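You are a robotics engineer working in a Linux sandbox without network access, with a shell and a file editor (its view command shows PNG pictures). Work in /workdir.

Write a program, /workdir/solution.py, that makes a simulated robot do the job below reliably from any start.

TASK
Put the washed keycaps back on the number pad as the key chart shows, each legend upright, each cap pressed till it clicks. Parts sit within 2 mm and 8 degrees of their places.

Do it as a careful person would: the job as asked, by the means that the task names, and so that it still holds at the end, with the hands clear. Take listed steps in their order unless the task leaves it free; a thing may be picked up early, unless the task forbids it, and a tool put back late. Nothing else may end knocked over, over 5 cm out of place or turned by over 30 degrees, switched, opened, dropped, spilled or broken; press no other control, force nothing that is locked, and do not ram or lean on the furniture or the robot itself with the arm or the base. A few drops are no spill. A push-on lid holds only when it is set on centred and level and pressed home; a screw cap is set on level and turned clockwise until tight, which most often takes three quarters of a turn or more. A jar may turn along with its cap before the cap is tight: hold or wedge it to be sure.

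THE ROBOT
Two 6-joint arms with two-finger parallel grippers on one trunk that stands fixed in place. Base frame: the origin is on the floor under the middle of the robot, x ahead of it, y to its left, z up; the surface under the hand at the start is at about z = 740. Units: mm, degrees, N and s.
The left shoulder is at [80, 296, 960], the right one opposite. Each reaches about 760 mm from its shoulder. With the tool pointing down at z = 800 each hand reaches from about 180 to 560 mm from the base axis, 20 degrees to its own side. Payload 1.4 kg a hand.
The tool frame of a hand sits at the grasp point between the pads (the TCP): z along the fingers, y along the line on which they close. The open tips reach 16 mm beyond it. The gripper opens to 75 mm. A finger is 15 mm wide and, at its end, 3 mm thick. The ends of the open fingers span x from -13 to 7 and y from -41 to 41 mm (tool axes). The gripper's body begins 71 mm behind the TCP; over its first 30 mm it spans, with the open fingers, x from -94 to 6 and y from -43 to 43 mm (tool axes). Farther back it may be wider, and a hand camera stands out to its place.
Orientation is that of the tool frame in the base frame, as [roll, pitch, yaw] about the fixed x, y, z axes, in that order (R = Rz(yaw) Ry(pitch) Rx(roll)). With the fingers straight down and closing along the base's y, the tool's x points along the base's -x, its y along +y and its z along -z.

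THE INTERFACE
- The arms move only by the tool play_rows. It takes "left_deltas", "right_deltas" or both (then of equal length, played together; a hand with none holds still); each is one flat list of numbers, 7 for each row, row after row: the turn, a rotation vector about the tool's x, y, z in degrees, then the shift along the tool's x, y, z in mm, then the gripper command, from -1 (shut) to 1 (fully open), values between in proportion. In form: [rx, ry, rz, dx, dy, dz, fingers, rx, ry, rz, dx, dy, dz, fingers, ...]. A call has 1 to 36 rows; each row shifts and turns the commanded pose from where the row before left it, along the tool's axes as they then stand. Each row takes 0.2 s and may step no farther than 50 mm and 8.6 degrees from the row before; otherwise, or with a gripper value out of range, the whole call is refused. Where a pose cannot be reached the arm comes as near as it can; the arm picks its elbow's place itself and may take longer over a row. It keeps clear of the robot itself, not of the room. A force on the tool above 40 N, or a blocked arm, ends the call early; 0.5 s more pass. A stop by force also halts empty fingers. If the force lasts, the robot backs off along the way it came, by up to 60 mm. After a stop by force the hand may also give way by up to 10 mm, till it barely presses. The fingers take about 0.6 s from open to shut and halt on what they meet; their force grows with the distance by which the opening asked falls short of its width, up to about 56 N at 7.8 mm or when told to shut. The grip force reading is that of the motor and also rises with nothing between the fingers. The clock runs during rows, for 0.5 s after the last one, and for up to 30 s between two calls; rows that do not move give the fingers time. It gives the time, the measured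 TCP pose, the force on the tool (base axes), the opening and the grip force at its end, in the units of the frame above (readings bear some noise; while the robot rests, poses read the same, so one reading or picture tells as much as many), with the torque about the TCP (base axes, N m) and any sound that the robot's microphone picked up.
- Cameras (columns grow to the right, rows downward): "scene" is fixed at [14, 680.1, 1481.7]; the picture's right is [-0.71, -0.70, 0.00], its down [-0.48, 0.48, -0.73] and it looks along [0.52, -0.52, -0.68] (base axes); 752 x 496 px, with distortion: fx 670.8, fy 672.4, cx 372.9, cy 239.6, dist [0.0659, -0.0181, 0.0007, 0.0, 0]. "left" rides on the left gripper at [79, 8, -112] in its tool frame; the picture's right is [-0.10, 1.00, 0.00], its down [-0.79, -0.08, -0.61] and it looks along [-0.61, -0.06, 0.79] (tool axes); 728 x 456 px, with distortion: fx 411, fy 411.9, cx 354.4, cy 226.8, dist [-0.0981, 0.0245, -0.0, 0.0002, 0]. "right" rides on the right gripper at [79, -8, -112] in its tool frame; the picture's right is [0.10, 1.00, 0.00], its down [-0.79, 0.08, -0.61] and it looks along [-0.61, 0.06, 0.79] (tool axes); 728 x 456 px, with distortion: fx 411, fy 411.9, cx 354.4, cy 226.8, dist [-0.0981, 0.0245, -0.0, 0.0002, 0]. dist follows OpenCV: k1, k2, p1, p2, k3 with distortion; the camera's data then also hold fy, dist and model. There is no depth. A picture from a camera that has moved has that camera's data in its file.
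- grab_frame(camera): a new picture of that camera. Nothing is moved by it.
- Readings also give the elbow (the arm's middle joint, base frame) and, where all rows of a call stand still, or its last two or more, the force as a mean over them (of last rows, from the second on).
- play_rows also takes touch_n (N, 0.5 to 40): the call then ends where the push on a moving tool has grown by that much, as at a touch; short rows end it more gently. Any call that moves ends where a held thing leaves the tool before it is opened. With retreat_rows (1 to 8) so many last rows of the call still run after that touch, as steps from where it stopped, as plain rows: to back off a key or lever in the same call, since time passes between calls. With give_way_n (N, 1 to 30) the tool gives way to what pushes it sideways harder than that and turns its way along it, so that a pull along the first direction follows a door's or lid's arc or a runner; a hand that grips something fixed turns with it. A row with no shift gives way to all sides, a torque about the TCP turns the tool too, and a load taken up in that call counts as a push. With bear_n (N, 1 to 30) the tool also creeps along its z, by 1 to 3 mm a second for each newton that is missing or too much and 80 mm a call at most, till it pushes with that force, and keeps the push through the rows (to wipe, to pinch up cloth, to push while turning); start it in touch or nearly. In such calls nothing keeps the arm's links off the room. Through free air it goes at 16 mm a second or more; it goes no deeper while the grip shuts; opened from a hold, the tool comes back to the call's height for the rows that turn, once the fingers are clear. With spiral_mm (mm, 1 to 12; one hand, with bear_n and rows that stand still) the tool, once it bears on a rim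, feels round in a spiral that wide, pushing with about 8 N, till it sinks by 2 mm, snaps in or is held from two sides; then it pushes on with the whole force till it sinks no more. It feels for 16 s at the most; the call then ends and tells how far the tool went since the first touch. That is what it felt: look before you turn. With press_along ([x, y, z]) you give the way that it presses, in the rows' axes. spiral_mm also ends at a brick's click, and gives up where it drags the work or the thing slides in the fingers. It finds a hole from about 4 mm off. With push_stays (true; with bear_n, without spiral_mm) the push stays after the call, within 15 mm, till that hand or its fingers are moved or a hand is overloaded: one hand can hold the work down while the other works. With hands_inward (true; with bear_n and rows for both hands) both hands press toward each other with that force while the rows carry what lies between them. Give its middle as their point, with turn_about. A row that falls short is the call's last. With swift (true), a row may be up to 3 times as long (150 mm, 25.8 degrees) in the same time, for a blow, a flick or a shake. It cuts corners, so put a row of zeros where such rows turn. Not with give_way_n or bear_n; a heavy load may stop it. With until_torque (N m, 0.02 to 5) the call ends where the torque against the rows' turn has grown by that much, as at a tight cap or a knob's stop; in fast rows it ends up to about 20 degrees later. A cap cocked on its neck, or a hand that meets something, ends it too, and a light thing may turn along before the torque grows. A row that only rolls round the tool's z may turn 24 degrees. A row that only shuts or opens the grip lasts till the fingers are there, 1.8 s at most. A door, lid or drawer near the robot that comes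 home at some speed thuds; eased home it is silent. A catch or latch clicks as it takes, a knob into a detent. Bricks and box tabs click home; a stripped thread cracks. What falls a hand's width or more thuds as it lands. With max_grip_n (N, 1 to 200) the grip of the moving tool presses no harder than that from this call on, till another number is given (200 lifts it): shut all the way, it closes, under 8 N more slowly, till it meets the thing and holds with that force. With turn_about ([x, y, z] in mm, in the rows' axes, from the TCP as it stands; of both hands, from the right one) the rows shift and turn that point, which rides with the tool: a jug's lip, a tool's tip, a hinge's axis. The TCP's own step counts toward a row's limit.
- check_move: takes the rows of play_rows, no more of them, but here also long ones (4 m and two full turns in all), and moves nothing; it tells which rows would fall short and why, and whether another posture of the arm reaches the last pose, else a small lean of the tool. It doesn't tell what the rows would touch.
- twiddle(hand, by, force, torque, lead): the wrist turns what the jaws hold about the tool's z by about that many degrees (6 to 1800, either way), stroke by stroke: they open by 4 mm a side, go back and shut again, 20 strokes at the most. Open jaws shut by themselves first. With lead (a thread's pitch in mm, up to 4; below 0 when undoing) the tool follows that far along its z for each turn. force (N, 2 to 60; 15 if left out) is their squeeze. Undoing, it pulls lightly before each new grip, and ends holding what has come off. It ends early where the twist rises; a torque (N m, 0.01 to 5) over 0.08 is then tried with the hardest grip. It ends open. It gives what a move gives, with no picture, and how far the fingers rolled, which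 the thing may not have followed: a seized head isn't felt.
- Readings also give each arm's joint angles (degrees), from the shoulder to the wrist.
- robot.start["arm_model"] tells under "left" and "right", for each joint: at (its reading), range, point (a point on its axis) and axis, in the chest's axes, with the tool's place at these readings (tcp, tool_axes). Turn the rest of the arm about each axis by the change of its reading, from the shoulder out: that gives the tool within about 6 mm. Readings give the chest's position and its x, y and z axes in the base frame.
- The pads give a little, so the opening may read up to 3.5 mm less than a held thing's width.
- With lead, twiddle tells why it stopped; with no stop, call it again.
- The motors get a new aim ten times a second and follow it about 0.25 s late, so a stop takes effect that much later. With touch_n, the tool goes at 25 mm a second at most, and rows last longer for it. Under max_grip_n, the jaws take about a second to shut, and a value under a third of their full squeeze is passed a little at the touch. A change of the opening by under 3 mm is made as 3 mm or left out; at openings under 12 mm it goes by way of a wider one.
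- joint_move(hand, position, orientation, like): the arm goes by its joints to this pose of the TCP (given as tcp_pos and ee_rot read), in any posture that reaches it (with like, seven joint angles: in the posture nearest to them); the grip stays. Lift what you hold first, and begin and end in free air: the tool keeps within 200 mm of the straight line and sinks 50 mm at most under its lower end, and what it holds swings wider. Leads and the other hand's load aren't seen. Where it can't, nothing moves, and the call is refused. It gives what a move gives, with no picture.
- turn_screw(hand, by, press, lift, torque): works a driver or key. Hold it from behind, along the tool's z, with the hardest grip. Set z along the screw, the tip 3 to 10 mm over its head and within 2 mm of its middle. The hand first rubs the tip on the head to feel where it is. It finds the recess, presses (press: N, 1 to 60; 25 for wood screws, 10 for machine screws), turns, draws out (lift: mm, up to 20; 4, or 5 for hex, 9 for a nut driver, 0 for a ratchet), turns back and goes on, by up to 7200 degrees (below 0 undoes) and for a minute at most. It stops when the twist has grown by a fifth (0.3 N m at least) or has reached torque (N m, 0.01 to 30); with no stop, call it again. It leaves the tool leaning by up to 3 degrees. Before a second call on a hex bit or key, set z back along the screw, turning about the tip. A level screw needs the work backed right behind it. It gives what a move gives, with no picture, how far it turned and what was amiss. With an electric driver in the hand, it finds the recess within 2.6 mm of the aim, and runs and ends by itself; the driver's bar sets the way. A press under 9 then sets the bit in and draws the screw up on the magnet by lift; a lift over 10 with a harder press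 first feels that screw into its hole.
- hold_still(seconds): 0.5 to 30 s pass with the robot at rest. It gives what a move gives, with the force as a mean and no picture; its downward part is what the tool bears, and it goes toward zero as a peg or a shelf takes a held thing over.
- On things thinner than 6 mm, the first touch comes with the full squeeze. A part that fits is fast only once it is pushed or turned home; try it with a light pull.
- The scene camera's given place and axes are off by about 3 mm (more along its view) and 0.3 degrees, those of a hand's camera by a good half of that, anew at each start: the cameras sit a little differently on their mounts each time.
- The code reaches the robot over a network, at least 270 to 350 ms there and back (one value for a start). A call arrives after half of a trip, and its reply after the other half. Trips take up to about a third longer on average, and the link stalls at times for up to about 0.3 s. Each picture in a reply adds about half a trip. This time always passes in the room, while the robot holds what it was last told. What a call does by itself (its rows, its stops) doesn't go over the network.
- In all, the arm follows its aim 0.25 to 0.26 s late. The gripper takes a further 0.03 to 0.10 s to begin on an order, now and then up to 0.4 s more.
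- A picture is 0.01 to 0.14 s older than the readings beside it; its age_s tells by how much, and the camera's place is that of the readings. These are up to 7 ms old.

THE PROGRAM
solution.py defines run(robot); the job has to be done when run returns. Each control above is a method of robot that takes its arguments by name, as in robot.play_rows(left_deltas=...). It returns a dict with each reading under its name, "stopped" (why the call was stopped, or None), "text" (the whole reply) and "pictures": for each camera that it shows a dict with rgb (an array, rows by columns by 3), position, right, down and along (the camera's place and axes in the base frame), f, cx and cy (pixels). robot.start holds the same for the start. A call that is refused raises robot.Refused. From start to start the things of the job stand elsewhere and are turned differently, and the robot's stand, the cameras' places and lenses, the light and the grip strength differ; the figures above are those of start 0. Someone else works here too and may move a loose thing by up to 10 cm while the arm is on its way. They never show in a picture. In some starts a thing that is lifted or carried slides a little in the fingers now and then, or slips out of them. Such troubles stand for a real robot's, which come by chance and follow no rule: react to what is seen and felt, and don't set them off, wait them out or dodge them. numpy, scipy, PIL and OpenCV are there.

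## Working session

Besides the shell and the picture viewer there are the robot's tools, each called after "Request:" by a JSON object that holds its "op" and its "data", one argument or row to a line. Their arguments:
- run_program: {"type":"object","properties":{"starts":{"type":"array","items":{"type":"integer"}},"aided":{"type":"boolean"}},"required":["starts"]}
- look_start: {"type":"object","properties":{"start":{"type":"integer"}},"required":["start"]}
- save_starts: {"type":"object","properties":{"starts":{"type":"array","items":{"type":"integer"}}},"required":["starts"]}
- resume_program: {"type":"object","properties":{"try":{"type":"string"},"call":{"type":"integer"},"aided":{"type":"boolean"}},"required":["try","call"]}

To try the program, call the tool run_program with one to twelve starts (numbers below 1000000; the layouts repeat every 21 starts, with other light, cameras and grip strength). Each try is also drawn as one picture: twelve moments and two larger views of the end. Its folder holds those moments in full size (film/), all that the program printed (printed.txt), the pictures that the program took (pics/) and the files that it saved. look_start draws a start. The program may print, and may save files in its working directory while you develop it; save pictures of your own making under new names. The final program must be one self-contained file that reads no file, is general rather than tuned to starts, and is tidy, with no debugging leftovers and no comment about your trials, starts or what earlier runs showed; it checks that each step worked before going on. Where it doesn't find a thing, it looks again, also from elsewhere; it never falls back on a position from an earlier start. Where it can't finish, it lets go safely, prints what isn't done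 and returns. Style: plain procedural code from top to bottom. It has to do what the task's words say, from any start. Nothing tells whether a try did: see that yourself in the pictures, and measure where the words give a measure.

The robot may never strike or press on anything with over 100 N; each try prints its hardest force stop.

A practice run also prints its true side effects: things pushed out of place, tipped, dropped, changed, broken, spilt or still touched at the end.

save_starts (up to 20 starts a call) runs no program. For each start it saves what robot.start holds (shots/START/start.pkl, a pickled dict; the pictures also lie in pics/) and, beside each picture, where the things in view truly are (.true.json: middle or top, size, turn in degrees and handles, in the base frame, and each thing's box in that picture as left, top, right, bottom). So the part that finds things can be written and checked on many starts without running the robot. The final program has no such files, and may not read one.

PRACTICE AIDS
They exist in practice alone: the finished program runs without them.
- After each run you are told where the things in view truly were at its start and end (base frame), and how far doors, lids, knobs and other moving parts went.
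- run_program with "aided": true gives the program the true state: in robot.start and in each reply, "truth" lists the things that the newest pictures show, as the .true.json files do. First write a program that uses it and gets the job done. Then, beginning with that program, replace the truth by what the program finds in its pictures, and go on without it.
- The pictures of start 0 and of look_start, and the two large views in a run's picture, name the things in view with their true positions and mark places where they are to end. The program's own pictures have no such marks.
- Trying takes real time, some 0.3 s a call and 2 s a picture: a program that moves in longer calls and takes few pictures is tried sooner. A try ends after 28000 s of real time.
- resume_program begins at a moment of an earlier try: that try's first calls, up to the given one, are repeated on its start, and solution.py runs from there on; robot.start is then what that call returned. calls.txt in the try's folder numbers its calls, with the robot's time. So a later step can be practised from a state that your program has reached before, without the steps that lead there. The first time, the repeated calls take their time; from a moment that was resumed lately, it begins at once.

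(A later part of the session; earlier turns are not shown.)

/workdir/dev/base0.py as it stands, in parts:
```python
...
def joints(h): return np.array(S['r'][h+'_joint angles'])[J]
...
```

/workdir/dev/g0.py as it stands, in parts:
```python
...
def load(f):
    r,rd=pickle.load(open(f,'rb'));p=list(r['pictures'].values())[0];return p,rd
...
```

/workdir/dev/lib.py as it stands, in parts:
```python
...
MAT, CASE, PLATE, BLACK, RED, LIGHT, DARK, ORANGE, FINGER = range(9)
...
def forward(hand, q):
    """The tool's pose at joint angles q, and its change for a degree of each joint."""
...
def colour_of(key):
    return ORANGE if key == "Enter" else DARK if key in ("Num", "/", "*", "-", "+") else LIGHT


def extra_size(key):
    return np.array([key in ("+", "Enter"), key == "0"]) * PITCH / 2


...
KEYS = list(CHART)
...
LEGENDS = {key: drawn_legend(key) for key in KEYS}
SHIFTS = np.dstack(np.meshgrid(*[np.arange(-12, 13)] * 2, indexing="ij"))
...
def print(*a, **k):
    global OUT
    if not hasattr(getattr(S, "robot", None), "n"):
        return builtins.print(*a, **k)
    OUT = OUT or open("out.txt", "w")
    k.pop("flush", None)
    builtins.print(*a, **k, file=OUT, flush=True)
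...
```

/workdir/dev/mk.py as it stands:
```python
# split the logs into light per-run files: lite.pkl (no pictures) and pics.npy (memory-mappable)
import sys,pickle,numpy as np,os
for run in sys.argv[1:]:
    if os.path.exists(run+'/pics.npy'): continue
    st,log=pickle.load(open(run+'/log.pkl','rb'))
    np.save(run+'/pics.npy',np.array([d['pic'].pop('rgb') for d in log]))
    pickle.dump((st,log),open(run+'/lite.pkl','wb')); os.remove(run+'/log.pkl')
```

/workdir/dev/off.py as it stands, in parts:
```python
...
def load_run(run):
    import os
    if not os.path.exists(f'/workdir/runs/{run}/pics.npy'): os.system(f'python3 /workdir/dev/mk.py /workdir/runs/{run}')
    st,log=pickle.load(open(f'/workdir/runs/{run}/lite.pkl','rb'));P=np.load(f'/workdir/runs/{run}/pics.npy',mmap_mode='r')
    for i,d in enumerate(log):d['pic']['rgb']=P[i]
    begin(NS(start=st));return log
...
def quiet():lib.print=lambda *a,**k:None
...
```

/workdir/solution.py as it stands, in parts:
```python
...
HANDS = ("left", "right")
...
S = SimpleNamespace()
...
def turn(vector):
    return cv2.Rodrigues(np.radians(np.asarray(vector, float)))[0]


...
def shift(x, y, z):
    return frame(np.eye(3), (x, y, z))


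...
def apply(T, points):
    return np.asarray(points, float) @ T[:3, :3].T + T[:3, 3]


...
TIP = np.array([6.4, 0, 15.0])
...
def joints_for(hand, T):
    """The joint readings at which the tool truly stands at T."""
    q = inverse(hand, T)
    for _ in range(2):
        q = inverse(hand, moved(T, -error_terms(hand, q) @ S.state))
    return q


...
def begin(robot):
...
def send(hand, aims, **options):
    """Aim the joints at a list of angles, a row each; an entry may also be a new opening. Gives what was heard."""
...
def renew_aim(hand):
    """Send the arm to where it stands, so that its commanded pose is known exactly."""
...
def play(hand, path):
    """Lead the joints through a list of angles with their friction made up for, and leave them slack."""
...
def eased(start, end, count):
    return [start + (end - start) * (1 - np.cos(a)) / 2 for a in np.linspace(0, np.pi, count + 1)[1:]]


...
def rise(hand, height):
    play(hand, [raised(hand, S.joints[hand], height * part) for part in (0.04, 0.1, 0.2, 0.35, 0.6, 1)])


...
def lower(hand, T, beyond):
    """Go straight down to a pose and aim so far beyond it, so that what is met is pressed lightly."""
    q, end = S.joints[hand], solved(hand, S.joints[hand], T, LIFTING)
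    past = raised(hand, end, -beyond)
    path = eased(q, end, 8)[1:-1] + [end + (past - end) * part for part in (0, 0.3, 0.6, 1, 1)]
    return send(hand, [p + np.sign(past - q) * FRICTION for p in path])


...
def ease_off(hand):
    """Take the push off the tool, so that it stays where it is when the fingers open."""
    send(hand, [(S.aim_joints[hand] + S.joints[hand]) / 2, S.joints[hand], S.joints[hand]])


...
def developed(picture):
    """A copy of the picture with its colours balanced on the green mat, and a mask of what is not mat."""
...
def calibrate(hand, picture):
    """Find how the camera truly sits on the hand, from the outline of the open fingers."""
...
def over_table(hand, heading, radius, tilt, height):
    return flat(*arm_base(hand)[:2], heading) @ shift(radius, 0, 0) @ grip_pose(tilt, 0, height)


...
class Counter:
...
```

```bash
cd /workdir && cat src/h_act.py && cat src/z_dev.py && cat dev/r1.py && cat dev/off.py
```

```text
# ---------------------------------------------------------------- searching the table

def search_area():
    reach = np.min([norm((COARSE - arm_base(hand))[..., :2], axis=2) for hand in HANDS], axis=0)
    return 1.0 * ((reach < 760) & (COARSE[..., 0] > 220) & (abs(COARSE[..., 1] - 80) < 500))


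def survey_views():
    """Poses from which to look over the table, and how well each shows each part of it."""
    views = []
    for hand in HANDS:
        picture, mount = S.robot.start["pictures"][hand], pose(MOUNT[hand])
        shown = ~outline_mask(picture, apply(inv(mount), gripper_model(75)[0]), 15)
        shown = np.pad(shown[20:-20, 20:-20], 20)
        for inward in range(-24, 41, 8):
            for radius, tilt in ((280, -15), (400, -5), (485, 14), (500, 28)):
                T = over_table(hand, -inward if hand == "left" else inward, radius, tilt, 115)
                points = apply(inv(T @ mount), COARSE)
                sharpness = np.clip((470 - norm(points, axis=2)) / 200, 0, 1)
                views.append(SimpleNamespace(hand=hand, T=T, shows=sampled(picture, shown, points) * sharpness))
    return views


def look_from(view):
    travel(view.hand, view.T, 75)
    look(view.hand)
    S.unknown *= 1 - 0.85 * view.shows


def look_at(hand, place):
    """Look from where this hand sees a place on the table best."""
    near = norm(COARSE[..., :2] - place, axis=2) < 90
    look_from(max((view for view in S.views if view.hand == hand), key=lambda view: view.shows[near].sum()))


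def explore():
    """Look where most is still unknown; False if no view would show much."""
    def worth(view):
        return (view.shows * S.unknown).sum() * (0.6 if view.hand in S.parked else 1)

    view = max(S.views, key=lambda view: worth(view) / (1 + norm(view.T[:3, 3] - S.read[view.hand][:3, 3]) / 800))
    print("EXPLORE", view.hand, view.T[:3, 3], "worth %.0f" % worth(view), "caps", len(S.caps))  #DEV
    if worth(view) < 12:
        return False
    look_from(view)
    return True


def find_pad():
    """Look for the pad: first where it was last seen, or else in the middle of the table."""
    place = pad_pose()[:2, 3] if S.state[PAD_STATE].any() else COARSE[S.unknown > 0][:, :2].mean(0)
    look_at("left", place)
    S.unknown[norm(COARSE[..., :2] - place, axis=2) < 200] += 0 if S.pad_found else 1
    while not S.pad_found and explore():
        pass


def survey():
    """Find the pad with both hands' cameras, and then all the caps."""
    find_pad()
    if S.pad_found:
        look_at("right", pad_pose()[:2, 3])
    while sum(cap.distance < 450 for cap in S.caps) < len(KEYS) and explore():
        pass


# ---------------------------------------------------------------- handling a cap

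def holding(hand):
    """Is the cap still between the fingers? If not, open them and have it looked for."""
    if S.held is not None and S.reading[hand + "_width"] < 9:
        print("   DROPPED", S.held.key, true_of_key(S.held.key))  #DEV
        lose(S.held, tool_pose(hand))
        S.held = None
        send(hand, [35])
    return S.held is not None


def is_listed(cap):
    return any(other is cap for other in S.caps)


def hover_over(cap):
    """Look at a cap from just above until it is clear how to take it. Gives that grasp."""
    grasp = best_grasp(cap)
    for _ in range(3):
        if grasp is None:
            return None
        print("  hover", cap.key, grasp.hand, grasp.turned, grasp.tilt, "cost %.1f" % grasp.cost, cap.T[:2, 3], "yaw %.0f" % yaw_of(cap.T))  #DEV
        travel(grasp.hand, shift(0, 0, 32) @ cap.T @ grasp.grip, wide_opening(cap, grasp.turned))
        key, turns = cap.key, upright_turns(cap)
        look(grasp.hand)
        if is_listed(cap) and cap.seen is None:
            lose(cap, cap.T)
        name_caps()
        if not is_listed(cap) or cap.key != key:
            return None
        choice = {(grasp.hand, grasp.turned, grasp.tilt): 0}
        if set(turns) == set(upright_turns(cap)) and grasps(cap, cap.T, obstacles(3, cap), choice, grasp.direct):
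            return grasp
        grasp = best_grasp(cap)
    return None


def is_held_high(cap):
    """Is the cap held level and so high on its sides that the fingers will fit between the keys?"""
    ahead, aside, height = apply(cap.grip, TIP)
    return cap.seen is not None and height > 8.3 and max(abs(ahead), abs(aside)) < 4 and abs(cap.grip[2, 1]) < 0.1


def pick(cap):
    """Take a cap from the mat. Gives the hand that holds it."""
    grasp = hover_over(cap)
    if grasp is None:
        return None
    hand, along, lift = grasp.hand, flat(0, 0, grasp.turned, 0), 0
    opening, height = wide_opening(cap, grasp.turned), apply(grasp.grip, TIP)[2]
    for attempt in range(7):
        reach(hand, shift(0, 0, lift) @ cap.T @ grasp.grip, 9, (1.5, 1.5, 0.7))
        look(hand)
        if not is_listed(cap) or cap.seen is None:
            break
        lift = np.clip((camera_pose(hand) @ cap.seen)[2, 3] - TABLE_Z, -4, 4)
        tip = apply(inv(S.mount[hand] @ cap.seen @ along), TIP)
        twist = wrap(yaw_of(inv(cap.T @ along) @ tool_pose(hand)) - 180)
        print("  at cap", tip, "twist %.1f lift %.1f" % (twist, lift))  #DEV
        if abs(np.r_[tip - (0, 0, height), twist] / (2.2, 2.2, 1 if grasp.direct else 1.7, 4)).max() > 1 + 0.1 * attempt:
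            continue
        send(hand, [0], max_grip_n=25)
        print("  GRIP h %.1f excess %.1f" % (tip[2], S.reading[hand + "_width"] - opening + 35 - 13.74), S.reading[hand + "_finger_force"])  #DEV
        if S.reading[hand + "_width"] > 9:
            R = turn((0, 0, -twist)) @ (inv(cap.T @ along) @ tool_pose(hand))[:3, :3]
            cap.grip = along @ frame(R, (tip[0] + 0.2, 0, tip[2] - 0.3) - R @ TIP)
            if grasp.direct:
                see_held(hand, snapshot(hand), cap)
            if not grasp.direct or is_held_high(cap) or attempt > 4:
                S.caps, S.held = [other for other in S.caps if other is not cap], cap
                break
        send(hand, [opening])
    rise(hand, 22)
    return hand if holding(hand) else None


def let_go(hand, opening):
    ease_off(hand)
    send(hand, [opening])
    S.held = None
    rise(hand, 30)


def set_down(hand):
    """Stand the held cap on a free place of the mat, turned so that it can be taken to its stem."""
    cap = S.held
    cap.T = tool_pose(hand) @ inv(cap.grip)
    for attempt in range(3):
        place = set_down_place(cap, hand, cap.grip, obstacles(4))[1]
        if place is None:
            place = flat(*cap.T[:2, 3], yaw_of(cap.T))
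        print("  set down", cap.key, hand, place[:2, 3], "yaw %.0f" % yaw_of(place))  #DEV
        travel(hand, shift(0, 0, 22) @ place @ cap.grip)
        if not holding(hand):
            return
        look(hand)
        if all(norm((other.T - place)[:2, 3]) > 30 for other in S.caps):
            break
    T = place @ cap.grip
    lower(hand, T, 6)
    if holding(hand):
        let_go(hand, S.reading[hand + "_width"] + 18)
        cap.T, cap.distance = place, 200
        S.caps.append(cap)


def can_seat(hand):
    """If the held cap is known for sure and held so that this hand can seat it, turn its frame upright."""
    cap = S.held
    if cap.key is None or not is_held_high(cap) or not is_sure(cap) or not S.pad_found:
        return False
    for turned in upright_turns(cap):
        grip = flat(0, 0, -turned, 0) @ cap.grip
        if abs(wrap(yaw_of(grip) - 180)) < 20 and strain(hand, pad_pose() @ seat(cap.key) @ grip) < np.inf:
            cap.grip, cap.kind, cap.doubt = grip, cap.key, np.roll(cap.doubt, -turned // 90, axis=1)
            return True
    return False


def off_seat(hand):
    """Look, and tell how the held cap is turned and shifted from its seat."""
    look(hand)
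    if S.pad_seen is None:
        return None
    off = six(inv(S.held.grip @ S.mount[hand] @ S.pad_seen @ seat(S.held.key)))
    print("  off seat", off, "F", S.reading[hand + "_force"], true_of_key(S.held.key))  #DEV
    return off


def press_home(hand, T):
    """Push the held cap lightly on to its stem and, if it takes the stem, harder till it clicks."""
    if "snap" in lower(hand, T, 9):
        return True
    known = S.state, S.doubt.copy()
    off = off_seat(hand) if holding(hand) else None
    S.state, S.doubt = known
    if off is not None and norm(off[3:5]) < 2.2 and off[5] < 2:
        for depth in (45, 60, 75):
            if "snap" in push(hand, T, depth):
                print("  clicked at", depth)  #DEV
                return True
            if not holding(hand):
                break
    return False


def seat_cap(hand):
    """Set the held cap on its stem and press it till it clicks. The cap stays in the hand if that fails."""
    cap = S.held
    above = lambda height: pad_pose() @ shift(0, 0, height) @ seat(cap.key) @ cap.grip
    travel(hand, above(24))
    if holding(hand):
        look(hand)
    for attempt in range(7):
        if not holding(hand) or not can_seat(hand):
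            return
        reach(hand, above(15), 7, (0.9, 0.7, 2))
        off = off_seat(hand) if holding(hand) else None
        if off is None or cap.seen is None or norm(off[3:5]) > 1.3 + 0.15 * attempt or norm(off[:3]) > 4 + 0.3 * attempt:
            continue
        if press_home(hand, above(0)):
            let_go(hand, S.reading[hand + "_width"] + 3.3)
            S.seated.add(cap.key)
            check_seat(hand, look(hand), cap.key)
            return
        print("  NOT SEATED")  #DEV
        ease_off(hand)
        rise(hand, 24)


def check_seat(hand, picture, key):
    """Does the key's legend stand upright in its place on the pad?"""
    if S.pad_seen is None:
        return None
    good = legend_shift(top_face(picture, S.pad_seen @ seat(key), key), key) < 2
    print("  SEATED", key, good, S.match, true_of_key(key))  #DEV
    return good


# ---------------------------------------------------------------- the job

ORDER = ("-", "*", "/", "Num", "+", "9", "8", "7", "6", "5", "4", "Enter", "3", "2", "1", ".", "0")


def next_cap():
    """The first cap in order that can be taken, searching for those that are missing."""
    for key in ORDER:
        while key not in S.seated:
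            name_caps()
            cap = next((cap for cap in S.caps if cap.key == key), None)
            if cap is not None and S.misses[key] < 8 and best_grasp(cap) is not None:
                return cap
            print("  no cap or grasp for", key, cap and cap.T[:2, 3])  #DEV
            if not explore():
                break
    return None


def work():
    searches = 0
    while len(S.seated) < len(KEYS) and searches < 2:
        checkpoint()  #DEV
        if not S.pad_found:
            find_pad()
        cap = next_cap() if S.pad_found else None
        if cap is None:
            S.unknown, searches = search_area(), searches + 1
            continue
        S.misses[cap.key] += 1
        print("CAP", cap.key, "time %.0f" % S.reading["time_s"], true_of_key(cap.key))  #DEV
        hand = pick(cap)
        if hand is not None and can_seat(hand):
            seat_cap(hand)
        if S.held is not None:
            set_down(hand)
        if len(S.seated) >= STOP_AFTER:  #DEV
            break  #DEV


DEBUG = True
import pickle, time, copy
np.set_printoptions(precision=2, suppress=True, linewidth=200)
LOG = []
WALL_TIME = {}
T0 = time.time()
class Counter:
    def __init__(self, robot, n=0, start=None):
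        self.r, self.n, self.Refused, self.truth = robot, n, robot.Refused, robot.start.get("truth")
        self.start = dict(start or {}, **robot.start)
        if start: self.start.update({k: start[k] for k in ("arm_model", "chest position", "pictures")})
    def __getattr__(self, name):
        def call(**k):
            self.n += 1
            if self.n > MAX_CALLS: raise RuntimeError('too many calls')
            t0 = time.time(); r = getattr(self.r, name)(**k); WALL_TIME[name] = WALL_TIME.get(name, 0) + np.array([1, time.time() - t0])
            if r.get("truth"): self.truth = r["truth"]
            return r
        return call
def true_of(word):
    return [(t["name"][:-7], t.get("centre"), t.get("yaw"), {k: v for k, v in t.items() if k not in ("name", "centre", "yaw", "size", "box")}) for t in S.robot.truth or [] if word in t["name"]]
def trace(hand, n):
    r = S.reading
    extra = [l for l in r["text"].split("\n") if not l.startswith(("left", "right", "chest", "time_s"))]
    print("   #%d t %.0f %s %2d rows p" % (S.robot.n, r["time_s"], hand[0], n), r[hand + "_tcp_pos"], "aim-q", S.aim_joints[hand] - S.joints[hand], "F", r[hand + "_force"], "w", r[hand + "_width"], r[hand + "_finger_force"], extra or "", flush=True)
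def keep(hand, picture, reply, tag=""):
    picture["n"] = len(LOG)
    LOG.append(dict(h=hand, pic=dict(reply["pictures"][hand], marks=picture.setdefault("marks", [])), call=S.robot.n, truth=reply.get("truth"), tag=tag, r={k: v for k, v in S.reading.items() if k not in ("pictures", "truth")}, state=S.state.copy(), mount=S.mount[hand].copy(), aim=dict(S.aim_joints), seated=set(S.seated), read=S.read[hand], q=S.joints[hand]))
def plain_start():
    return {k: v for k, v in S.robot.start.items() if k not in ("truth",)}
def dump():
    pickle.dump((plain_start(), LOG), open("log.pkl", "wb"))
def checkpoint():
    d = {k: v for k, v in vars(S).items() if k != "robot"}
    d["reading"] = {k: v for k, v in S.reading.items() if k not in ("pictures", "truth")}
    d.pop("views", None)
    pickle.dump((plain_start() if not getattr(S, "saved", 0) else None, d), open("ck%d.pkl" % S.robot.n, "wb")); S.saved = S.robot.n if not getattr(S, "saved", 0) else S.saved
    print("checkpoint", S.robot.n, "wall %.0f cpu %.0f" % (time.time() - T0, time.process_time()), WALL_TIME, flush=True)
def restore(robot, folder, n):
    start, d = pickle.load(open("/workdir/runs/%s/ck%d.pkl" % (folder, n), "rb"))
    start = start or pickle.load(open("/workdir/runs/%s/ck%d.pkl" % (folder, d["saved"]), "rb"))[0]
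    vars(S).update(d)
    S.robot = Counter(robot, n, start); S.views = survey_views(); S.saved = 0
import builtins
OUT = None
def print(*a, **k):
    global OUT
    if not hasattr(getattr(S, "robot", None), "n"):
        return builtins.print(*a, **k)
    OUT = OUT or open("out.txt", "w")
    k.pop("flush", None)
    builtins.print(*a, **k, file=OUT, flush=True)
np.set_printoptions(legacy="1.25")
STOP_AFTER = 99
MAX_CALLS = 1100
NAMES = dict(zip("0123456789", "zero one two three four five six seven eight nine".split()), **{"Num": "num", "/": "slash", "*": "star", "-": "minus", "+": "plus", "Enter": "enter", ".": "point"})
def true_of_key(key):
    return [(t["centre"], t["yaw"], t["tilt"], t["foot_top_z"]) for t in S.robot.truth or [] if "keycap" in t["name"] and (NAMES.get(key, "?") in t["name"] or key == "." and "dot" in t["name"])]
STOP_AFTER = 99
def run(robot):
    try:
        begin(Counter(robot))
        for hand in HANDS:
            calibrate(hand, developed(robot.start["pictures"][hand]))
        survey()
        work()
        for hand in HANDS:
            if hand not in S.parked: park(hand)
    finally:
        dump()
import pickle,sys,time,json,numpy as np,cv2
from types import SimpleNamespace as NS
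from lib import *
from e0 import hcat,vcat,kname as _k
def kname(n):
    k=_k(n);return {'num':'Num','enter':'Enter'}.get(k,k)
def load_start(s):
    d=pickle.load(open(f'/workdir/shots/{s}/start.pkl','rb'));begin(NS(start=d));S.seated=set();return d
def truth(s):
    th={}
    for c in ['scene','left','right']:
        for t in json.load(open(f'/workdir/shots/{s}/pics/000_{c}.true.json'))['things']:
            if t['name'].endswith('keycap'):th[kname(t['name'])]=t
    return th
def fl(p):
    p=developed(p);p.pop('marks',None);return p
def marks(p,sc=2,box=None,gamma=1):
    im=cv2.resize((255*np.clip(p['rgb'][:,:,::-1]/255,0,1)**gamma).astype('u1'),None,fx=sc,fy=sc,interpolation=cv2.INTER_CUBIC)
    for u,g in p.get('marks',[]):
        for a,o in zip(((u+.5)*sc-.5).round().astype(int),g):cv2.circle(im,tuple(a),0 if sc<3 else 1,(0,255,255) if o else (255,0,255),-1)
    if box is not None:im=im[int(box[1]*sc):int(box[3]*sc),int(box[0]*sc):int(box[2]*sc)]
    return im
def load_run(run):
    import os
    if not os.path.exists(f'/workdir/runs/{run}/pics.npy'): os.system(f'python3 /workdir/dev/mk.py /workdir/runs/{run}')
    st,log=pickle.load(open(f'/workdir/runs/{run}/lite.pkl','rb'));P=np.load(f'/workdir/runs/{run}/pics.npy',mmap_mode='r')
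    for i,d in enumerate(log):d['pic']['rgb']=P[i]
    begin(NS(start=st));return log
def use(d):
    h=d['h'];S.reading=d['r'];S.state=d['state'].copy();S.mount[h]=d['mount'];S.read[h]=d['read'];S.joints[h]=d['q'];S.seated=set(d['seated']);return h,fl(d['pic'])
import lib
def replay(d):
    h=d['h'];S.reading=d['r'];S.opening[h]=d['r'][h+'_width']
    def snap(h,tag=''):
        take_pose(h,d['read'],d['q']);return fl(d['pic'])
    lib.snapshot=snap;return look(h)
def quiet():lib.print=lambda *a,**k:None
def all_truth(log):
    th={}
    for d in log:
        for t in d['truth'] or []:
            if 'keycap' in t['name']:th.setdefault(kname(t['name']),t)
    return th
def load_ck(run,n):
    import glob,re
    ns=sorted(int(re.findall(r'ck(\d+)',f)[0]) for f in glob.glob(f'/workdir/runs/{run}/ck*.pkl'))
    k=max(x for x in ns if x<=n)
    vars(S).update(pickle.load(open(f'/workdir/runs/{run}/ck{k}.pkl','rb'))[1]);return k
```

```bash
cd /workdir && cat dev/b6.py dev/b7.py && cat dev/build.sh && ls runs | tail -20 && df -h /workdir | tail -1
```

```text
import sys; sys.path.insert(0,'dev')
from off import *
from multiprocessing import Pool
quiet()
def face(p,T):
    steps=(23.5-np.arange(48))/4
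    pts=apply(T,np.dstack([*np.meshgrid(steps,steps,indexing="ij"),np.full((48,48),CAP_HEIGHT)]))
    px=project(p,pts);return sampled(p,p['rgb'].mean(2),pts),np.c_[px[25,24]-px[24,24],px[24,25]-px[24,24]]
def job(run):
    log=load_run(run);res=[];held=None
    for i,d in enumerate(log):
        r=d['r'];h=d['h']
        if r[h+'_finger_force']>12:
            if held and r[h+'_width']>9 and held[3]<3:
                h,p=use(d);res.append(dict(run=run,call=d['call'],key=held[0],q=held[1],held=1,f=face(p,held[2])));held[3]+=1
            continue
        held=None
        if i%2 and not(i+1<len(log) and log[i+1]['r'][h+'_finger_force']>12):continue
        h,p=use(d);cam=camera_pose(h)
        front=[own_gripper(h),placed(inv(cam)@pad_pose(),pad_model(S.seated))];hid=outline_mask(p,joined(front)[0])
        for s in find_caps(h,p,front):
            W=cam@s.T;t=min([t for t in d['truth'] if 'keycap' in t['name']],key=lambda t:norm(W[:2,3]-t['centre'][:2]),default=None)
            if t is None or norm(W[:2,3]-t['centre'][:2])>10 or not s.whole:continue
            key=kname(t['name']);tw=wrap(t['yaw']+90-yaw_of(W));q=round(tw/90)%4
            if t['tilt']>5:key=None
            elif abs(wrap(tw,90))>15:continue
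            if key and (colour_of(key)!=colour_of(s.kind) or extra_size(key).any()!=extra_size(s.kind).any()):continue
            T=s.T
            res.append(dict(run=run,call=d['call'],key=key,kind=s.kind,q=q,held=0,f=face(p,T),dist=norm(T[:3,3])))
            tip=apply(inv(S.mount[h]@T),TIP)
            if key and norm(tip-(0,0,9))<5:
                y=yaw_of(inv(S.mount[h]@T));k=round(wrap(y-180)/90)
                g=inv(S.mount[h]@T@flat(0,0,90*k,0));tip=apply(g,TIP);R=turn((0,0,-wrap(yaw_of(g)-180)))@g[:3,:3]
                held=[key,q,inv(flat(0,0,90*k,0)@frame(R,(tip[0],0,tip[2])-R@TIP)@S.mount[h]),0]
    return res
R=sum(Pool(2).map(job,['023_start%d'%s for s in (1,2,4,5,6,8)]+['021_start1','021_start2'],1),[])
pickle.dump(R,open('dev/faces.pkl','wb'));print(len(R),sum(r['held'] for r in R),sum(r['key'] is None for r in R))
import sys; sys.path.insert(0,'dev')
from off import *
R=pickle.load(open('dev/faces.pkl','rb'));H=[r for r in R if r['held']];rng=np.random.default_rng(0)
ims=[]
for k in ['.','9','8','0','7','*','-','Num']:
    c=[r for r in H if r['key']==k]
    ims.append(hcat([cv2.cvtColor(cv2.resize(np.clip(np.rot90(c[i]['f'][0],-c[i]['q'])/c[i]['f'][0].max()*255,0,255).astype('u1'),(72,72)),cv2.COLOR_GRAY2BGR) for i in np.linspace(0,len(c)-1,14).astype(int)]))
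cv2.imwrite('dev/v.png',vcat(ims))
#!/bin/bash
# usage: build.sh [extra.py]  -> development build
cd /workdir; cat src/[a-y]_*.py src/z_dev.py > dev/lib.py; cat dev/lib.py $1 > solution.py
015_start14
015_start15
015_start3
015_start7
016_start1
017_start1
018_start1
018_start3
019_start1
020_start1
021_start1
021_start2
022_start1
023_start1
023_start2
023_start4
023_start5
023_start6
023_start8
024_start5
/dev/vda        252G  5.5G   76G   7% /
```

```bash
cd /workdir && sed -i 's/^    c=\[r for r in H if r\[.key.\]==k\]$/    c=[r for r in H if r["key"]==k]\n    if not c: continue/' dev/b7.py && rm -f dev/v.png && python3 dev/b7.py
```

```text
(no output)
```

View /workdir/dev/v.png

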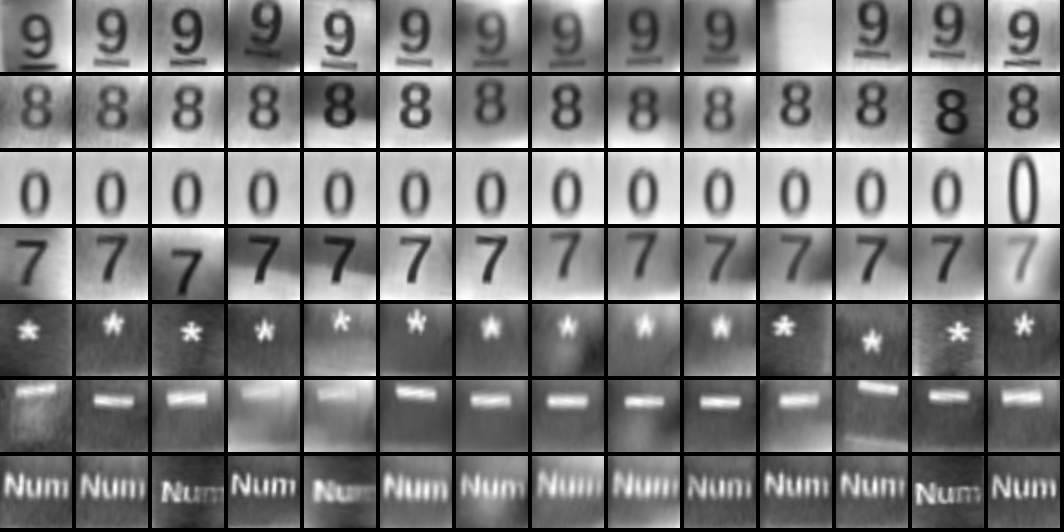

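```bash
cd /workdir && cat > dev/b8.py <<'E'
import sys; sys.path.insert(0,'dev')
from off import *
import lib
R=pickle.load(open('dev/faces.pkl','rb'))
disc=lambda n:cv2.getStructuringElement(cv2.MORPH_ELLIPSE,(n,n))
def hp(x,s=12):return x-cv2.GaussianBlur(x,(0,0),s)
def th(x,n,pre=0):
    if pre:x=cv2.GaussianBlur(x,(0,0),pre)
    return cv2.morphologyEx(x,cv2.MORPH_TOPHAT,disc(n),borderType=cv2.BORDER_REPLICATE)
M={'old':(lambda g,l:hp(-g if l else g),lambda x:hp(x)),
 'hp4':(lambda g,l:hp(-np.log(g+5) if l else g,4),lambda x:hp(x,4)),
 'th11':(lambda g,l:th(-np.log(g+5) if l else g,11),lambda x:th(x,11)),
 'th15':(lambda g,l:th(-np.log(g+5) if l else g,15),lambda x:th(x,15)),
 'th15hp':(lambda g,l:hp(th(-np.log(g+5) if l else g,15),8),lambda x:hp(x,8)),
 'th13n':(lambda g,l:th(-np.log(g+5) if l else g,13),lambda x:x)}
def job(name):
    f,g=M[name];out=[]
    for r in R:
        if not r['held'] and r['call']%2:continue
        gr,sp=r['f'];kind=r.get('kind',r['key']);ink=f(gr,colour_of(kind)==LIGHT)
        blur=np.exp(-0.5*np.square(SHIFTS[4:-4,4:-4]@sp.T/0.8).sum(2)).astype(np.float32)
        sc={}
        for k in KEYS:
            for q in range(4):
                if colour_of(k)==colour_of(kind) and extra_size(k).any()==extra_size(kind).any() and (r['held'] or (np.roll(extra_size(k),q)==extra_size(kind)).all()):
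                    sc[k,q]=cv2.matchTemplate(g(cv2.filter2D(np.rot90(LEGENDS[k],q),-1,blur)),ink,cv2.TM_CCOEFF_NORMED).max()
        if r['key'] is None:out.append((2,max(sc.values()),0,0));continue
        t=sc.get((r['key'],r['q']),0);sym=r['key'] in('0','/','+','-','*')
        o=max([v for (k,q),v in sc.items() if k!=r['key'] or q!=r['q'] and not sym]+[0])
        out.append((r['held'],t,o,r.get('dist',0)))
    o=np.array(out);s=name
    for lab,m in (('held',o[:,0]==1),('near',(o[:,0]==0)&(o[:,3]<200)),('far',(o[:,0]==0)&(o[:,3]>=200))):
        s+=' | %s n%d p5/10/25/50 %s wrong %d margin10 %.2f'%(lab,m.sum(),np.percentile(o[m,1],[5,10,25,50]).round(2),(o[m,2]>o[m,1]).sum(),np.percentile(o[m,1]-o[m,2],10))
    return s+' | none '+str(np.sort(o[o[:,0]==2,1])[-4:].round(2))
from multiprocessing import Pool
for s in Pool(2).map(job,list(M),1):sys.stdout.write(s+'\n')
E
time python3 dev/b8.py
```

```text
old | held n358 p5/10/25/50 [0.58 0.65 0.74 0.82] wrong 5 margin10 0.05 | near n269 p5/10/25/50 [0.88 0.9  0.93 0.95] wrong 0 margin10 0.09 | far n453 p5/10/25/50 [0.69 0.83 0.92 0.96] wrong 31 margin10 0.02 | none [0.51]
hp4 | held n358 p5/10/25/50 [0.81 0.83 0.87 0.89] wrong 2 margin10 0.07 | near n269 p5/10/25/50 [0.88 0.89 0.91 0.93] wrong 0 margin10 0.11 | far n453 p5/10/25/50 [0.56 0.73 0.84 0.91] wrong 29 margin10 0.03 | none [0.44]
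th11 | held n358 p5/10/25/50 [0.86 0.89 0.92 0.94] wrong 2 margin10 0.04 | near n269 p5/10/25/50 [0.93 0.94 0.95 0.96] wrong 1 margin10 0.08 | far n453 p5/10/25/50 [0.51 0.7  0.89 0.94] wrong 48 margin10 -0.00 | none [0.53]
th15 | held n358 p5/10/25/50 [0.87 0.89 0.92 0.94] wrong 3 margin10 0.04 | near n269 p5/10/25/50 [0.93 0.94 0.95 0.96] wrong 0 margin10 0.09 | far n453 p5/10/25/50 [0.58 0.74 0.91 0.95] wrong 43 margin10 0.00 | none [0.66]
th15hp | held n358 p5/10/25/50 [0.82 0.84 0.88 0.91] wrong 5 margin10 0.05 | near n269 p5/10/25/50 [0.86 0.89 0.91 0.94] wrong 0 margin10 0.10 | far n453 p5/10/25/50 [0.52 0.64 0.82 0.89] wrong 53 margin10 -0.01 | none [0.58]
th13n | held n358 p5/10/25/50 [0.83 0.87 0.9  0.93] wrong 5 margin10 0.03 | near n269 p5/10/25/50 [0.88 0.9  0.93 0.95] wrong 0 margin10 0.05 | far n453 p5/10/25/50 [0.48 0.64 0.83 0.89] wrong 73 margin10 -0.05 | none [0.58]
real	1m23.814s
user	2m44.341s
sys	0m0.127s
```

```bash
cd /workdir && cat > dev/k1.py <<'E'
import sys; sys.path.insert(0,'dev')
from off import *
quiet()
for run in ['023_start1','023_start2','023_start6']:
    log=load_run(run);X=[];Y=[];N=[]
    for d in log:
        h=d['h'];r=d['r'];T,J=forward(h,d['q']);J=J.copy();J[3:]=np.degrees(J[3:])/1000
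        X.append(d['aim'][h]-d['q']);Y.append(-J.T@np.r_[r[h+'_moment'],r[h+'_force']])
    X=np.array(X);Y=np.array(Y);m=abs(X).max(1)<8
    print(run,m.sum(),[(np.polyfit(X[m,i],Y[m,i],1).round(3),np.corrcoef(X[m,i],Y[m,i])[0,1].round(2),X[m,i].std().round(2)) for i in range(6)])
E
sed -i 's/^quiet()$/quiet();import builtins;print=builtins.print/' dev/k1.py; python3 dev/k1.py; cat dev/s2.py; python3 dev/s2.py runs/023_start1 runs/023_start2 | head -50
```

```text
023_start1 343 [(array([-0.32, -0.  ]), -0.09, 0.07), (array([ 0.71, -0.01]), 0.66, 0.69), (array([ 0.53, -0.1 ]), 0.27, 0.43), (array([ 0.47, -0.06]), 0.36, 0.49), (array([ 0.06, -0.  ]), 0.11, 0.17), (array([0.  , 0.01]), 0.01, 0.15)]
023_start2 157 [(array([ 0.34, -0.02]), 0.12, 0.1), (array([ 0.78, -0.19]), 0.58, 0.77), (array([ 1.11, -0.2 ]), 0.48, 0.53), (array([ 0.16, -0.1 ]), 0.16, 0.87), (array([0.08, 0.01]), 0.16, 0.21), (array([0.05, 0.  ]), 0.1, 0.16)]
023_start6 325 [(array([0.04, 0.  ]), 0.05, 0.37), (array([ 0.39, -0.1 ]), 0.41, 0.74), (array([ 0.09, -0.29]), 0.14, 1.39), (array([ 0.02, -0.2 ]), 0.02, 1.0), (array([ 0.06, -0.01]), 0.09, 0.15), (array([0.03, 0.01]), 0.07, 0.17)]
import sys,re,numpy as np
np.set_printoptions(precision=1,suppress=True,linewidth=200)
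num=lambda s:np.array([float(x) for x in re.findall(r'-?\d+\.?\d*',s)])
for d in sys.argv[1:]:
    L=open(d+'/out.txt').read().split('\n'); last=None
    for i,l in enumerate(L):
        if l.startswith('CAP'): key=l.split()[1]
        if 'hover' in l: tilt=l.split()[4]
        if 'at cap' in l: tip=num(l)[:3]
        if l.startswith('   #'):
            m=re.match(r'   #(\d+) t \d+ (.) +(\d+) rows p \[(.*?)\] aim-q \[(.*?)\] F \[(.*?)\] w (\S+)',l)
            p,a,F=num(m.group(4)),num(m.group(5)),num(m.group(6))
            if m.group(3)=='5' and F[2]>12:
                print(d[-2:],'#%-4s'%m.group(1),m.group(2),'%-5s'%key,tilt,'tip',tip[[0,2]],'dp',p-last[0],'a',a[1:4],'F',F,'F0',last[1],'snap' if 'snap' in l else '-----------')
            last=p,F
t1 #49   l -     28 tip [-0.6  9.2] dp [ 0.5 -0.3 -4.4] a [ 5.6  2.2 -6. ] F [-1.9  1.4 19.5] F0 [-4.2  1.8  4.4] snap
t1 #99   l *     28 tip [-0.  10.1] dp [ 0.5 -0.7 -4.4] a [ 5.7  2.1 -5.7] F [-2.6  1.  19.1] F0 [-6.5  3.6  3.9] snap
t1 #126  l /     28 tip [0.8 8.8] dp [ 0.8  0.6 -4.5] a [ 5.6  2.5 -6.3] F [-1.6  1.1 19.5] F0 [-4.7  2.1  3.7] snap
t1 #200  l Num   28 tip [-0.4  8.7] dp [ 0.1 -0.1 -4.8] a [ 5.6  2.6 -6.7] F [-3.8  2.  21.5] F0 [-1.9  1.3  5.4] snap
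t1 #220  l +     28 tip [-0.1 10. ] dp [ 0.6 -0.1 -4.5] a [ 5.4  3.1 -7.1] F [-5.8  2.6 19.7] F0 [-8.2  3.4  4.5] snap
t1 #254  l 9     28 tip [1.1 9.2] dp [ 0.6  0.1 -4.6] a [ 5.6  2.6 -6.6] F [-4.1 -1.  20.7] F0 [-3.1  0.1  5.8] snap
t1 #314  l 8     28 tip [0.1 9.3] dp [ 0.  -0.2 -4.3] a [ 5.7  2.6 -6.8] F [-3.7  1.2 20.5] F0 [-3.7  1.1  5.3] snap
t1 #349  l 7     28 tip [ 0.5 10.4] dp [ 0.6 -0.5 -4.4] a [ 5.7  2.8 -6.9] F [-3.8  1.7 21.1] F0 [-7.5  3.2  5.1] snap
t1 #369  l 6     28 tip [ 0. 10.] dp [ 0.  -0.2 -4.7] a [ 5.9  2.3 -6.5] F [-4.5  1.  20.7] F0 [-5.7  3.2  5.7] snap
t1 #404  l 5     28 tip [0.5 9.8] dp [ 0.3  0.3 -4.5] a [ 6.   2.3 -6.6] F [-4.2  1.2 22.8] F0 [-4.   1.9  6.4] snap
t1 #440  l 4     28 tip [-0.4 10.5] dp [ 0.2  0.  -4.5] a [ 6.1  2.3 -6.8] F [-5.3  2.1 23.5] F0 [-3.5  1.6  5.9] snap
t1 #458  l Enter 28 tip [-0.8  8.9] dp [ 0.2 -0.1 -4.6] a [ 6.1  2.5 -7. ] F [-6.6  2.7 21.9] F0 [-6.2  3.8  4.8] snap
t1 #547  l 3     28 tip [0.2 9.9] dp [ 0.8  0.6 -4.3] a [ 6.2  2.2 -6.5] F [-4.4  1.1 23.2] F0 [-8.7  5.   6. ] snap
t1 #657  l 1     24 tip [-1.1  8.9] dp [ 0.3 -0.1 -4.6] a [ 6.   2.8 -7.4] F [-5.1  1.1 24.8] F0 [-3.7  1.1  6.7] snap
t1 #982  l 0     28 tip [-1.2  8.9] dp [ 0.5  0.7 -5.2] a [ 6.6  2.2 -7.1] F [-7.9  2.2 26. ] F0 [-3.   1.6  7.7] snap
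t2 #42   r -     36 tip [-0.5 10.2] dp [ 0.6 -0.2 -4. ] a [ 5.4  1.6 -4.8] F [-1.8  1.2 16.2] F0 [-4.8 -4.6  4.8] snap
t2 #77   l *     28 tip [ 0.2 10.8] dp [ 2.   0.6 -3.8] a [ 4.9  3.1 -6. ] F [-0.7 -1.7 17. ] F0 [-3.1  1.6  3.9] -----------
t2 #148  l /     36 tip [0.3 9.3] dp [ 1.3  1.3 -4.3] a [ 5.6  2.5 -6.5] F [-6.7  0.4 20. ] F0 [-9.1  5.3  4.9] snap
t2 #193  l Num   28 tip [-0.8 10.2] dp [ 0.2  0.1 -4. ] a [ 5.6  2.  -5.7] F [-1.3 -0.3 18.1] F0 [-7.8  3.4  4.3] snap
t2 #260  r +     28 tip [ 0.5 10.1] dp [ 0.7  0.7 -3.9] a [ 4.7  3.2 -5.9] F [ 1.9  2.8 17.4] F0 [-4.5 -3.5  4.5] snap
t2 #288  l 9     28 tip [-0.2  9.9] dp [ 9.1 -1.3 -7. ] a [ 4.4  3.  -4. ] F [ 0.  -1.1 16. ] F0 [-3.4  1.3  5.2] -----------
```

```bash
cd /workdir && cat > dev/k1.py <<'E'
import sys; sys.path.insert(0,'dev')
from off import *
quiet();import builtins;print=builtins.print
for run in ['023_start1']:
    log=load_run(run);n=0
    for d in log:
        h=d['h'];r=d['r'];T,J=forward(h,d['q']);J=J.copy();J[3:]=np.degrees(J[3:])/1000
        x=d['aim'][h]-d['q']
        if x[1]>1.6 and r[h+'_finger_force']>10 and n<12:
            n+=1;print(d['call'],'a',x[1:4],'tau',(-J.T@np.r_[r[h+'_moment'],r[h+'_force']])[1:4],'F',r[h+'_force'],'M',r[h+'_moment'],'q',d['q'][1:4],'Jz',J[5,1:4],'Jx',J[3,1:4])
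E
python3 dev/k1.py; grep -n -B3 -A3 "#49 " runs/023_start1/out.txt | cut -c1-220
```

```text
48 a [ 2.25 -0.47 -0.69] tau [ 1.41 -0.24 -0.85] F [-4.2, 1.8, 4.4] M [0.09, 0.13, 0.0] q [54.03 71.44 25.31] Jz [-0.53 -0.32 -0.08] Jx [-0.15 -0.29 -0.21]
98 a [ 1.94  0.03 -1.02] tau [ 0.8  -1.19 -1.41] F [-6.5, 3.6, 3.9] M [0.02, -0.01, 0.0] q [53.6  71.93 26.37] Jz [-0.52 -0.31 -0.08] Jx [-0.15 -0.3  -0.21]
125 a [ 2.04 -0.18 -0.65] tau [ 0.91 -0.69 -1.05] F [-4.7, 2.1, 3.7] M [0.08, 0.11, 0.01] q [52.73 73.82 25.74] Jz [-0.52 -0.31 -0.08] Jx [-0.16 -0.31 -0.22]
199 a [ 2.03  0.08 -1.19] tau [ 2.23  0.76 -0.22] F [-1.9, 1.3, 5.4] M [0.03, 0.15, 0.04] q [49.86 79.55 21.11] Jz [-0.51 -0.31 -0.08] Jx [-0.16 -0.32 -0.22]
219 a [ 2.03 -0.   -1.11] tau [ 0.7  -1.69 -1.83] F [-8.2, 3.4, 4.5] M [-0.02, 0.1, -0.02] q [50.79 76.88 25.82] Jz [-0.51 -0.3  -0.07] Jx [-0.15 -0.3  -0.21]
253 a [ 2.23 -0.05 -1.33] tau [ 2.31  0.65 -0.38] F [-3.1, 0.1, 5.8] M [0.09, 0.13, 0.06] q [50.02 78.63 23.37] Jz [-0.51 -0.31 -0.08] Jx [-0.15 -0.31 -0.21]
313 a [ 2.2  -0.08 -1.35] tau [ 1.87  0.15 -0.63] F [-3.7, 1.1, 5.3] M [0.01, 0.14, 0.0] q [48.78 80.89 22.68] Jz [-0.5  -0.3  -0.07] Jx [-0.16 -0.32 -0.21]
348 a [ 2.24 -0.1  -1.19] tau [ 1.03 -1.42 -1.62] F [-7.5, 3.2, 5.1] M [0.02, 0.13, -0.03] q [47.02 83.93 20.69] Jz [-0.49 -0.3  -0.08] Jx [-0.16 -0.33 -0.22]
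368 a [ 2.28 -0.14 -1.25] tau [ 1.63 -0.64 -1.17] F [-5.7, 3.2, 5.7] M [0.05, 0.05, 0.01] q [46.92 83.99 21.99] Jz [-0.49 -0.3  -0.07] Jx [-0.15 -0.31 -0.21]
403 a [ 2.41 -0.15 -1.63] tau [ 2.23  0.2  -0.7 ] F [-4.0, 1.9, 6.4] M [0.04, 0.11, -0.02] q [45.82 85.98 21.64] Jz [-0.48 -0.29 -0.07] Jx [-0.15 -0.32 -0.21]
439 a [ 2.31 -0.07 -1.47] tau [ 1.98  0.17 -0.63] F [-3.5, 1.6, 5.9] M [0.13, 0.15, -0.04] q [43.61 90.15 18.35] Jz [-0.48 -0.29 -0.08] Jx [-0.16 -0.33 -0.22]
457 a [ 2.06 -0.12 -0.87] tau [ 0.87 -1.39 -1.5 ] F [-6.2, 3.8, 4.8] M [0.05, 0.15, -0.02] q [43.65 90.71 18.7 ] Jz [-0.47 -0.29 -0.07] Jx [-0.15 -0.32 -0.2 ]
89-      held (0.94714177, array([0.5, 0. ])) w 14.0
90-      pad 0.89 1137 shown 0.8 [-0.08 -0.   -0.09 -0.33  0.1  -1.43]
91-  off seat [-0.11  0.44 -0.07  0.42 -0.14 -2.25] F [-4.2, 1.8, 4.4] [([562.0, 71.0, 768.0], -91.0, 1, [762.0, 775.0])]
92:   #49 t 118 l  5 rows p [558.9, 66.5, 787.1] aim-q [-0.03  5.6   2.2  -5.97 -0.06  0.11] F [-1.9, 1.4, 19.5] w 14.0 23.0 ['heard: snap']
93-  clicked at 45
94-   #50 t 120 l  3 rows p [558.5, 66.4, 791.2] aim-q [-0.04  0.63 -0.26 -0.16  0.01  0.18] F [-0.9, 0.6, 2.6] w 14.0 22.8 
95-   #51 t 122 l  1 rows p [558.3, 66.3, 791.3] aim-q [-0.05  0.6  -0.14 -0.34  0.04  0.16] F [0.8, -1.0, 0.7] w 18.8 0.0 
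```

```bash
cd /workdir && cp solution.py dev/solution_023.py && cat > dev/x1.py <<'E'
def run(robot):
    begin(Counter(robot))
    hand="left"
    for h in HANDS: calibrate(h, developed(robot.start["pictures"][h]))
    T=over_table(hand,25,500,28,0)
    renew_aim(hand);S.opening[hand]=0
    q=joints_for(hand,shift(0,0,40)@T)
    play(hand,eased(S.joints[hand],q,16))
    def show(tag):
        r=S.reading;q=S.joints[hand];J=forward(hand,q)[1].copy();J[3:]=np.degrees(J[3:])/1000
        R=turn((0,0,-25))
        print(tag,'a',(S.aim_joints[hand]-q)[1:4],'q',q[1:4],'tip',R@apply(S.read[hand],TIP),'F',R@r[hand+'_force'],'M',R@r[hand+'_moment'],'tau',(-J.T@np.r_[r[hand+'_moment'],r[hand+'_force']])[1:4])
    show('free')
    for name,offs in (('kin',[(2,0.8,-2.2),(4,1.6,-4.4),(6,2.4,-6.6)]),('vert',[(2,1.2,2),(4,2.4,4),(6,3.6,6)]),('mid',[(2,1.2,0),(4,2.4,0),(6,3.6,0)])):
        lower(hand,T,25);show('low');ease_off(hand);show('eased');q0=S.joints[hand].copy()
        for o in offs:
            d=np.zeros(6);d[1:4]=o
            send(hand,[q0+d]*4);show(name)
        ease_off(hand);rise(hand,25);show('up')
E
bash dev/build.sh dev/x1.py
```

```text
(no output)
```

Request:
{"op": "run_program", "data": {
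  "starts": [1],
  "aided": true
}}

```text
start 1: the program ran to its end; ended at 48 s after 23 calls; force stops 0; side effects: none; picture: runs/025_start1/film.png
truly, at the start (base frame, mm): num lock keycap middle [363.0, 133.0, 746.0], turned -89.0 degrees; slash keycap middle [438.0, 302.0, 746.0], turned -154.0 degrees; star keycap middle [357.0, 375.0, 746.0], turned 168.0 degrees; minus keycap middle [539.0, 288.0, 746.0], turned 176.0 degrees; digit seven keycap middle [336.0, 74.0, 746.0], turned 74.0 degrees; digit eight keycap middle [558.0, 226.0, 746.0], turned -171.0 degrees; digit nine keycap middle [594.0, -207.0, 746.0], turned -140.0 degrees; plus keycap middle [454.0, -62.0, 746.0], turned -145.0 degrees; digit four keycap middle [600.0, 226.0, 746.0], turned 144.0 degrees; digit five keycap middle [639.0, -176.0, 746.0], turned 5.0 degrees; digit six keycap middle [501.0, 267.0, 746.0], turned -131.0 degrees; digit one keycap middle [505.0, 223.0, 746.0], turned 155.0 degrees; digit two keycap middle [549.0, -28.0, 746.0], turned -17.0 degrees; digit three keycap middle [441.0, 10.0, 746.0], turned -59.0 degrees; enter keycap middle [514.0, 376.0, 746.0], turned -97.0 degrees; digit zero keycap middle [523.0, -145.0, 746.0], turned 168.0 degrees
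truly, at the end (base frame, mm): num lock keycap middle [363.0, 133.0, 746.0], turned -89.0 degrees; slash keycap middle [438.0, 302.0, 746.0], turned -154.0 degrees; star keycap middle [357.0, 375.0, 746.0], turned 168.0 degrees; minus keycap middle [539.0, 288.0, 746.0], turned 176.0 degrees; digit seven keycap middle [336.0, 74.0, 746.0], turned 74.0 degrees; digit eight keycap middle [558.0, 226.0, 746.0], turned -171.0 degrees; digit nine keycap middle [594.0, -207.0, 746.0], turned -140.0 degrees; plus keycap middle [454.0, -62.0, 746.0], turned -145.0 degrees; digit four keycap middle [600.0, 226.0, 746.0], turned 144.0 degrees; digit five keycap middle [639.0, -176.0, 746.0], turned 5.0 degrees; digit six keycap middle [501.0, 267.0, 746.0], turned -131.0 degrees; digit one keycap middle [505.0, 223.0, 746.0], turned 155.0 degrees; digit two keycap middle [549.0, -28.0, 746.0], turned -17.0 degrees; digit three keycap middle [441.0, 10.0, 746.0], turned -59.0 degrees; enter keycap middle [514.0, 376.0, 746.0], turned -97.0 degrees; digit zero keycap middle [523.0, -145.0, 746.0], turned 168.0 degrees
```

```bash
cd /workdir && grep -v "^   #" runs/025_start1/out.txt | cut -c1-200
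```

```text
free a [ 0.05 -0.34 -0.3 ] q [43.95 88.77 19.88] tip [677.8  245.27 778.14] F [-3.54  0.22 -0.7 ] M [ 0.    0.   -0.03] tau [-0.92 -1.46 -0.88]
low a [ 5.35  0.35 -5.39] q [48.79 88.42 16.29] tip [679.01 245.8  744.02] F [-13.83   0.38  18.9 ] M [-0.03  0.18 -0.01] tau [ 6.07 -0.09 -2.14]
eased a [ 0.32  0.36 -0.78] q [48.46 88.06 17.07] tip [679.23 246.35 747.52] F [-0.63  0.3   3.3 ] M [0.05 0.04 0.02] tau [1.41 0.65 0.03]
kin a [ 1.91  0.7  -2.01] q [48.55 88.16 16.89] tip [679.05 246.66 746.52] F [-0.21 -0.45  6.3 ] M [-0.    0.17  0.01] tau [2.8  1.51 0.21]
kin a [ 3.74  1.42 -3.96] q [48.72 88.24 16.64] tip [678.96 246.5  745.02] F [-2.65  0.24 12.6 ] M [0.   0.32 0.01] tau [ 5.16  2.2  -0.09]
kin a [ 5.67  1.91 -5.58] q [48.79 88.55 16.06] tip [679.13 247.22 743.62] F [-2.49 -0.38 19.6 ] M [0.04 0.46 0.03] tau [8.39 4.06 0.29]
up a [-0.49  0.2   0.01] q [45.4  88.26 19.34] tip [678.78 246.2  769.33] F [ 1.26 -0.14 -0.5 ] M [-0.03 -0.03  0.01] tau [0.01 0.34 0.29]
low a [ 5.38  0.42 -6.17] q [48.95 87.84 17.71] tip [676.13 245.91 743.81] F [-14.65   0.76  18.4 ] M [-0.05  0.19 -0.05] tau [ 5.6  -0.6  -2.47]
eased a [ 0.47 -0.04 -0.32] q [48.48 87.88 18.03] tip [676.15 245.91 747.11] F [-1.58  0.4   2.8 ] M [ 0.07 -0.06  0.07] tau [ 1.07  0.24 -0.14]
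vert a [1.81 1.36 1.73] q [48.67 87.73 18.3 ] tip [675.33 246.73 746.  ] F [ 2.69 -0.15  6.  ] M [0.04 0.09 0.04] tau [3.28 2.56 0.92]
vert a [3.7  2.34 3.96] q [48.78 87.94 18.07] tip [674.45 246.84 744.3 ] F [ 4.71 -0.32 11.8 ] M [ 0.03  0.15 -0.01] tau [6.36 4.84 1.69]
vert a [5.63 3.27 6.  ] q [48.85 88.21 18.04] tip [672.52 247.4  742.5 ] F [ 2.95  0.17 16.2 ] M [0.01 0.14 0.  ] tau [8.08 5.37 1.55]
up a [-0.44 -0.05  0.21] q [45.46 88.13 20.31] tip [675.17 244.7  768.31] F [ 3.41 -0.49 -0.1 ] M [-0.01  0.05 -0.04] tau [0.5  1.15 0.75]
low a [ 5.32  0.42 -5.83] q [49.06 87.71 17.52] tip [677.37 244.94 743.71] F [-14.32   0.28  19.4 ] M [0.02 0.19 0.  ] tau [ 6.17 -0.18 -2.31]
eased a [ 0.36  0.19 -0.55] q [48.7  87.52 18.08] tip [677.6  244.95 747.01] F [-1.08  0.06  2.9 ] M [0.09 0.   0.  ] tau [ 1.17  0.4  -0.07]
mid a [1.94 1.02 0.14] q [48.76 87.7  17.94] tip [676.76 244.91 745.81] F [-0.69  0.88  6.5 ] M [-0.04  0.15 -0.03] tau [2.8  1.39 0.1 ]
mid a [3.79 2.19 0.22] q [48.91 87.73 17.86] tip [676.36 245.75 744.51] F [-0.83  1.05 12.7 ] M [-0.03  0.22  0.02] tau [5.64 2.96 0.39]
mid a [5.67 3.17 0.56] q [49.03 87.95 17.51] tip [675.9  245.98 742.81] F [-0.13 -0.27 19.2 ] M [-0.03  0.29 -0.03] tau [8.79 4.94 0.9 ]
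up a [-0.47  0.02  0.06] q [45.63 87.82 20.45] tip [676.04 243.99 768.31] F [ 1.34  0.04 -1.1 ] M [ 0.    0.01 -0.01] tau [-0.3   0.16  0.23]
```

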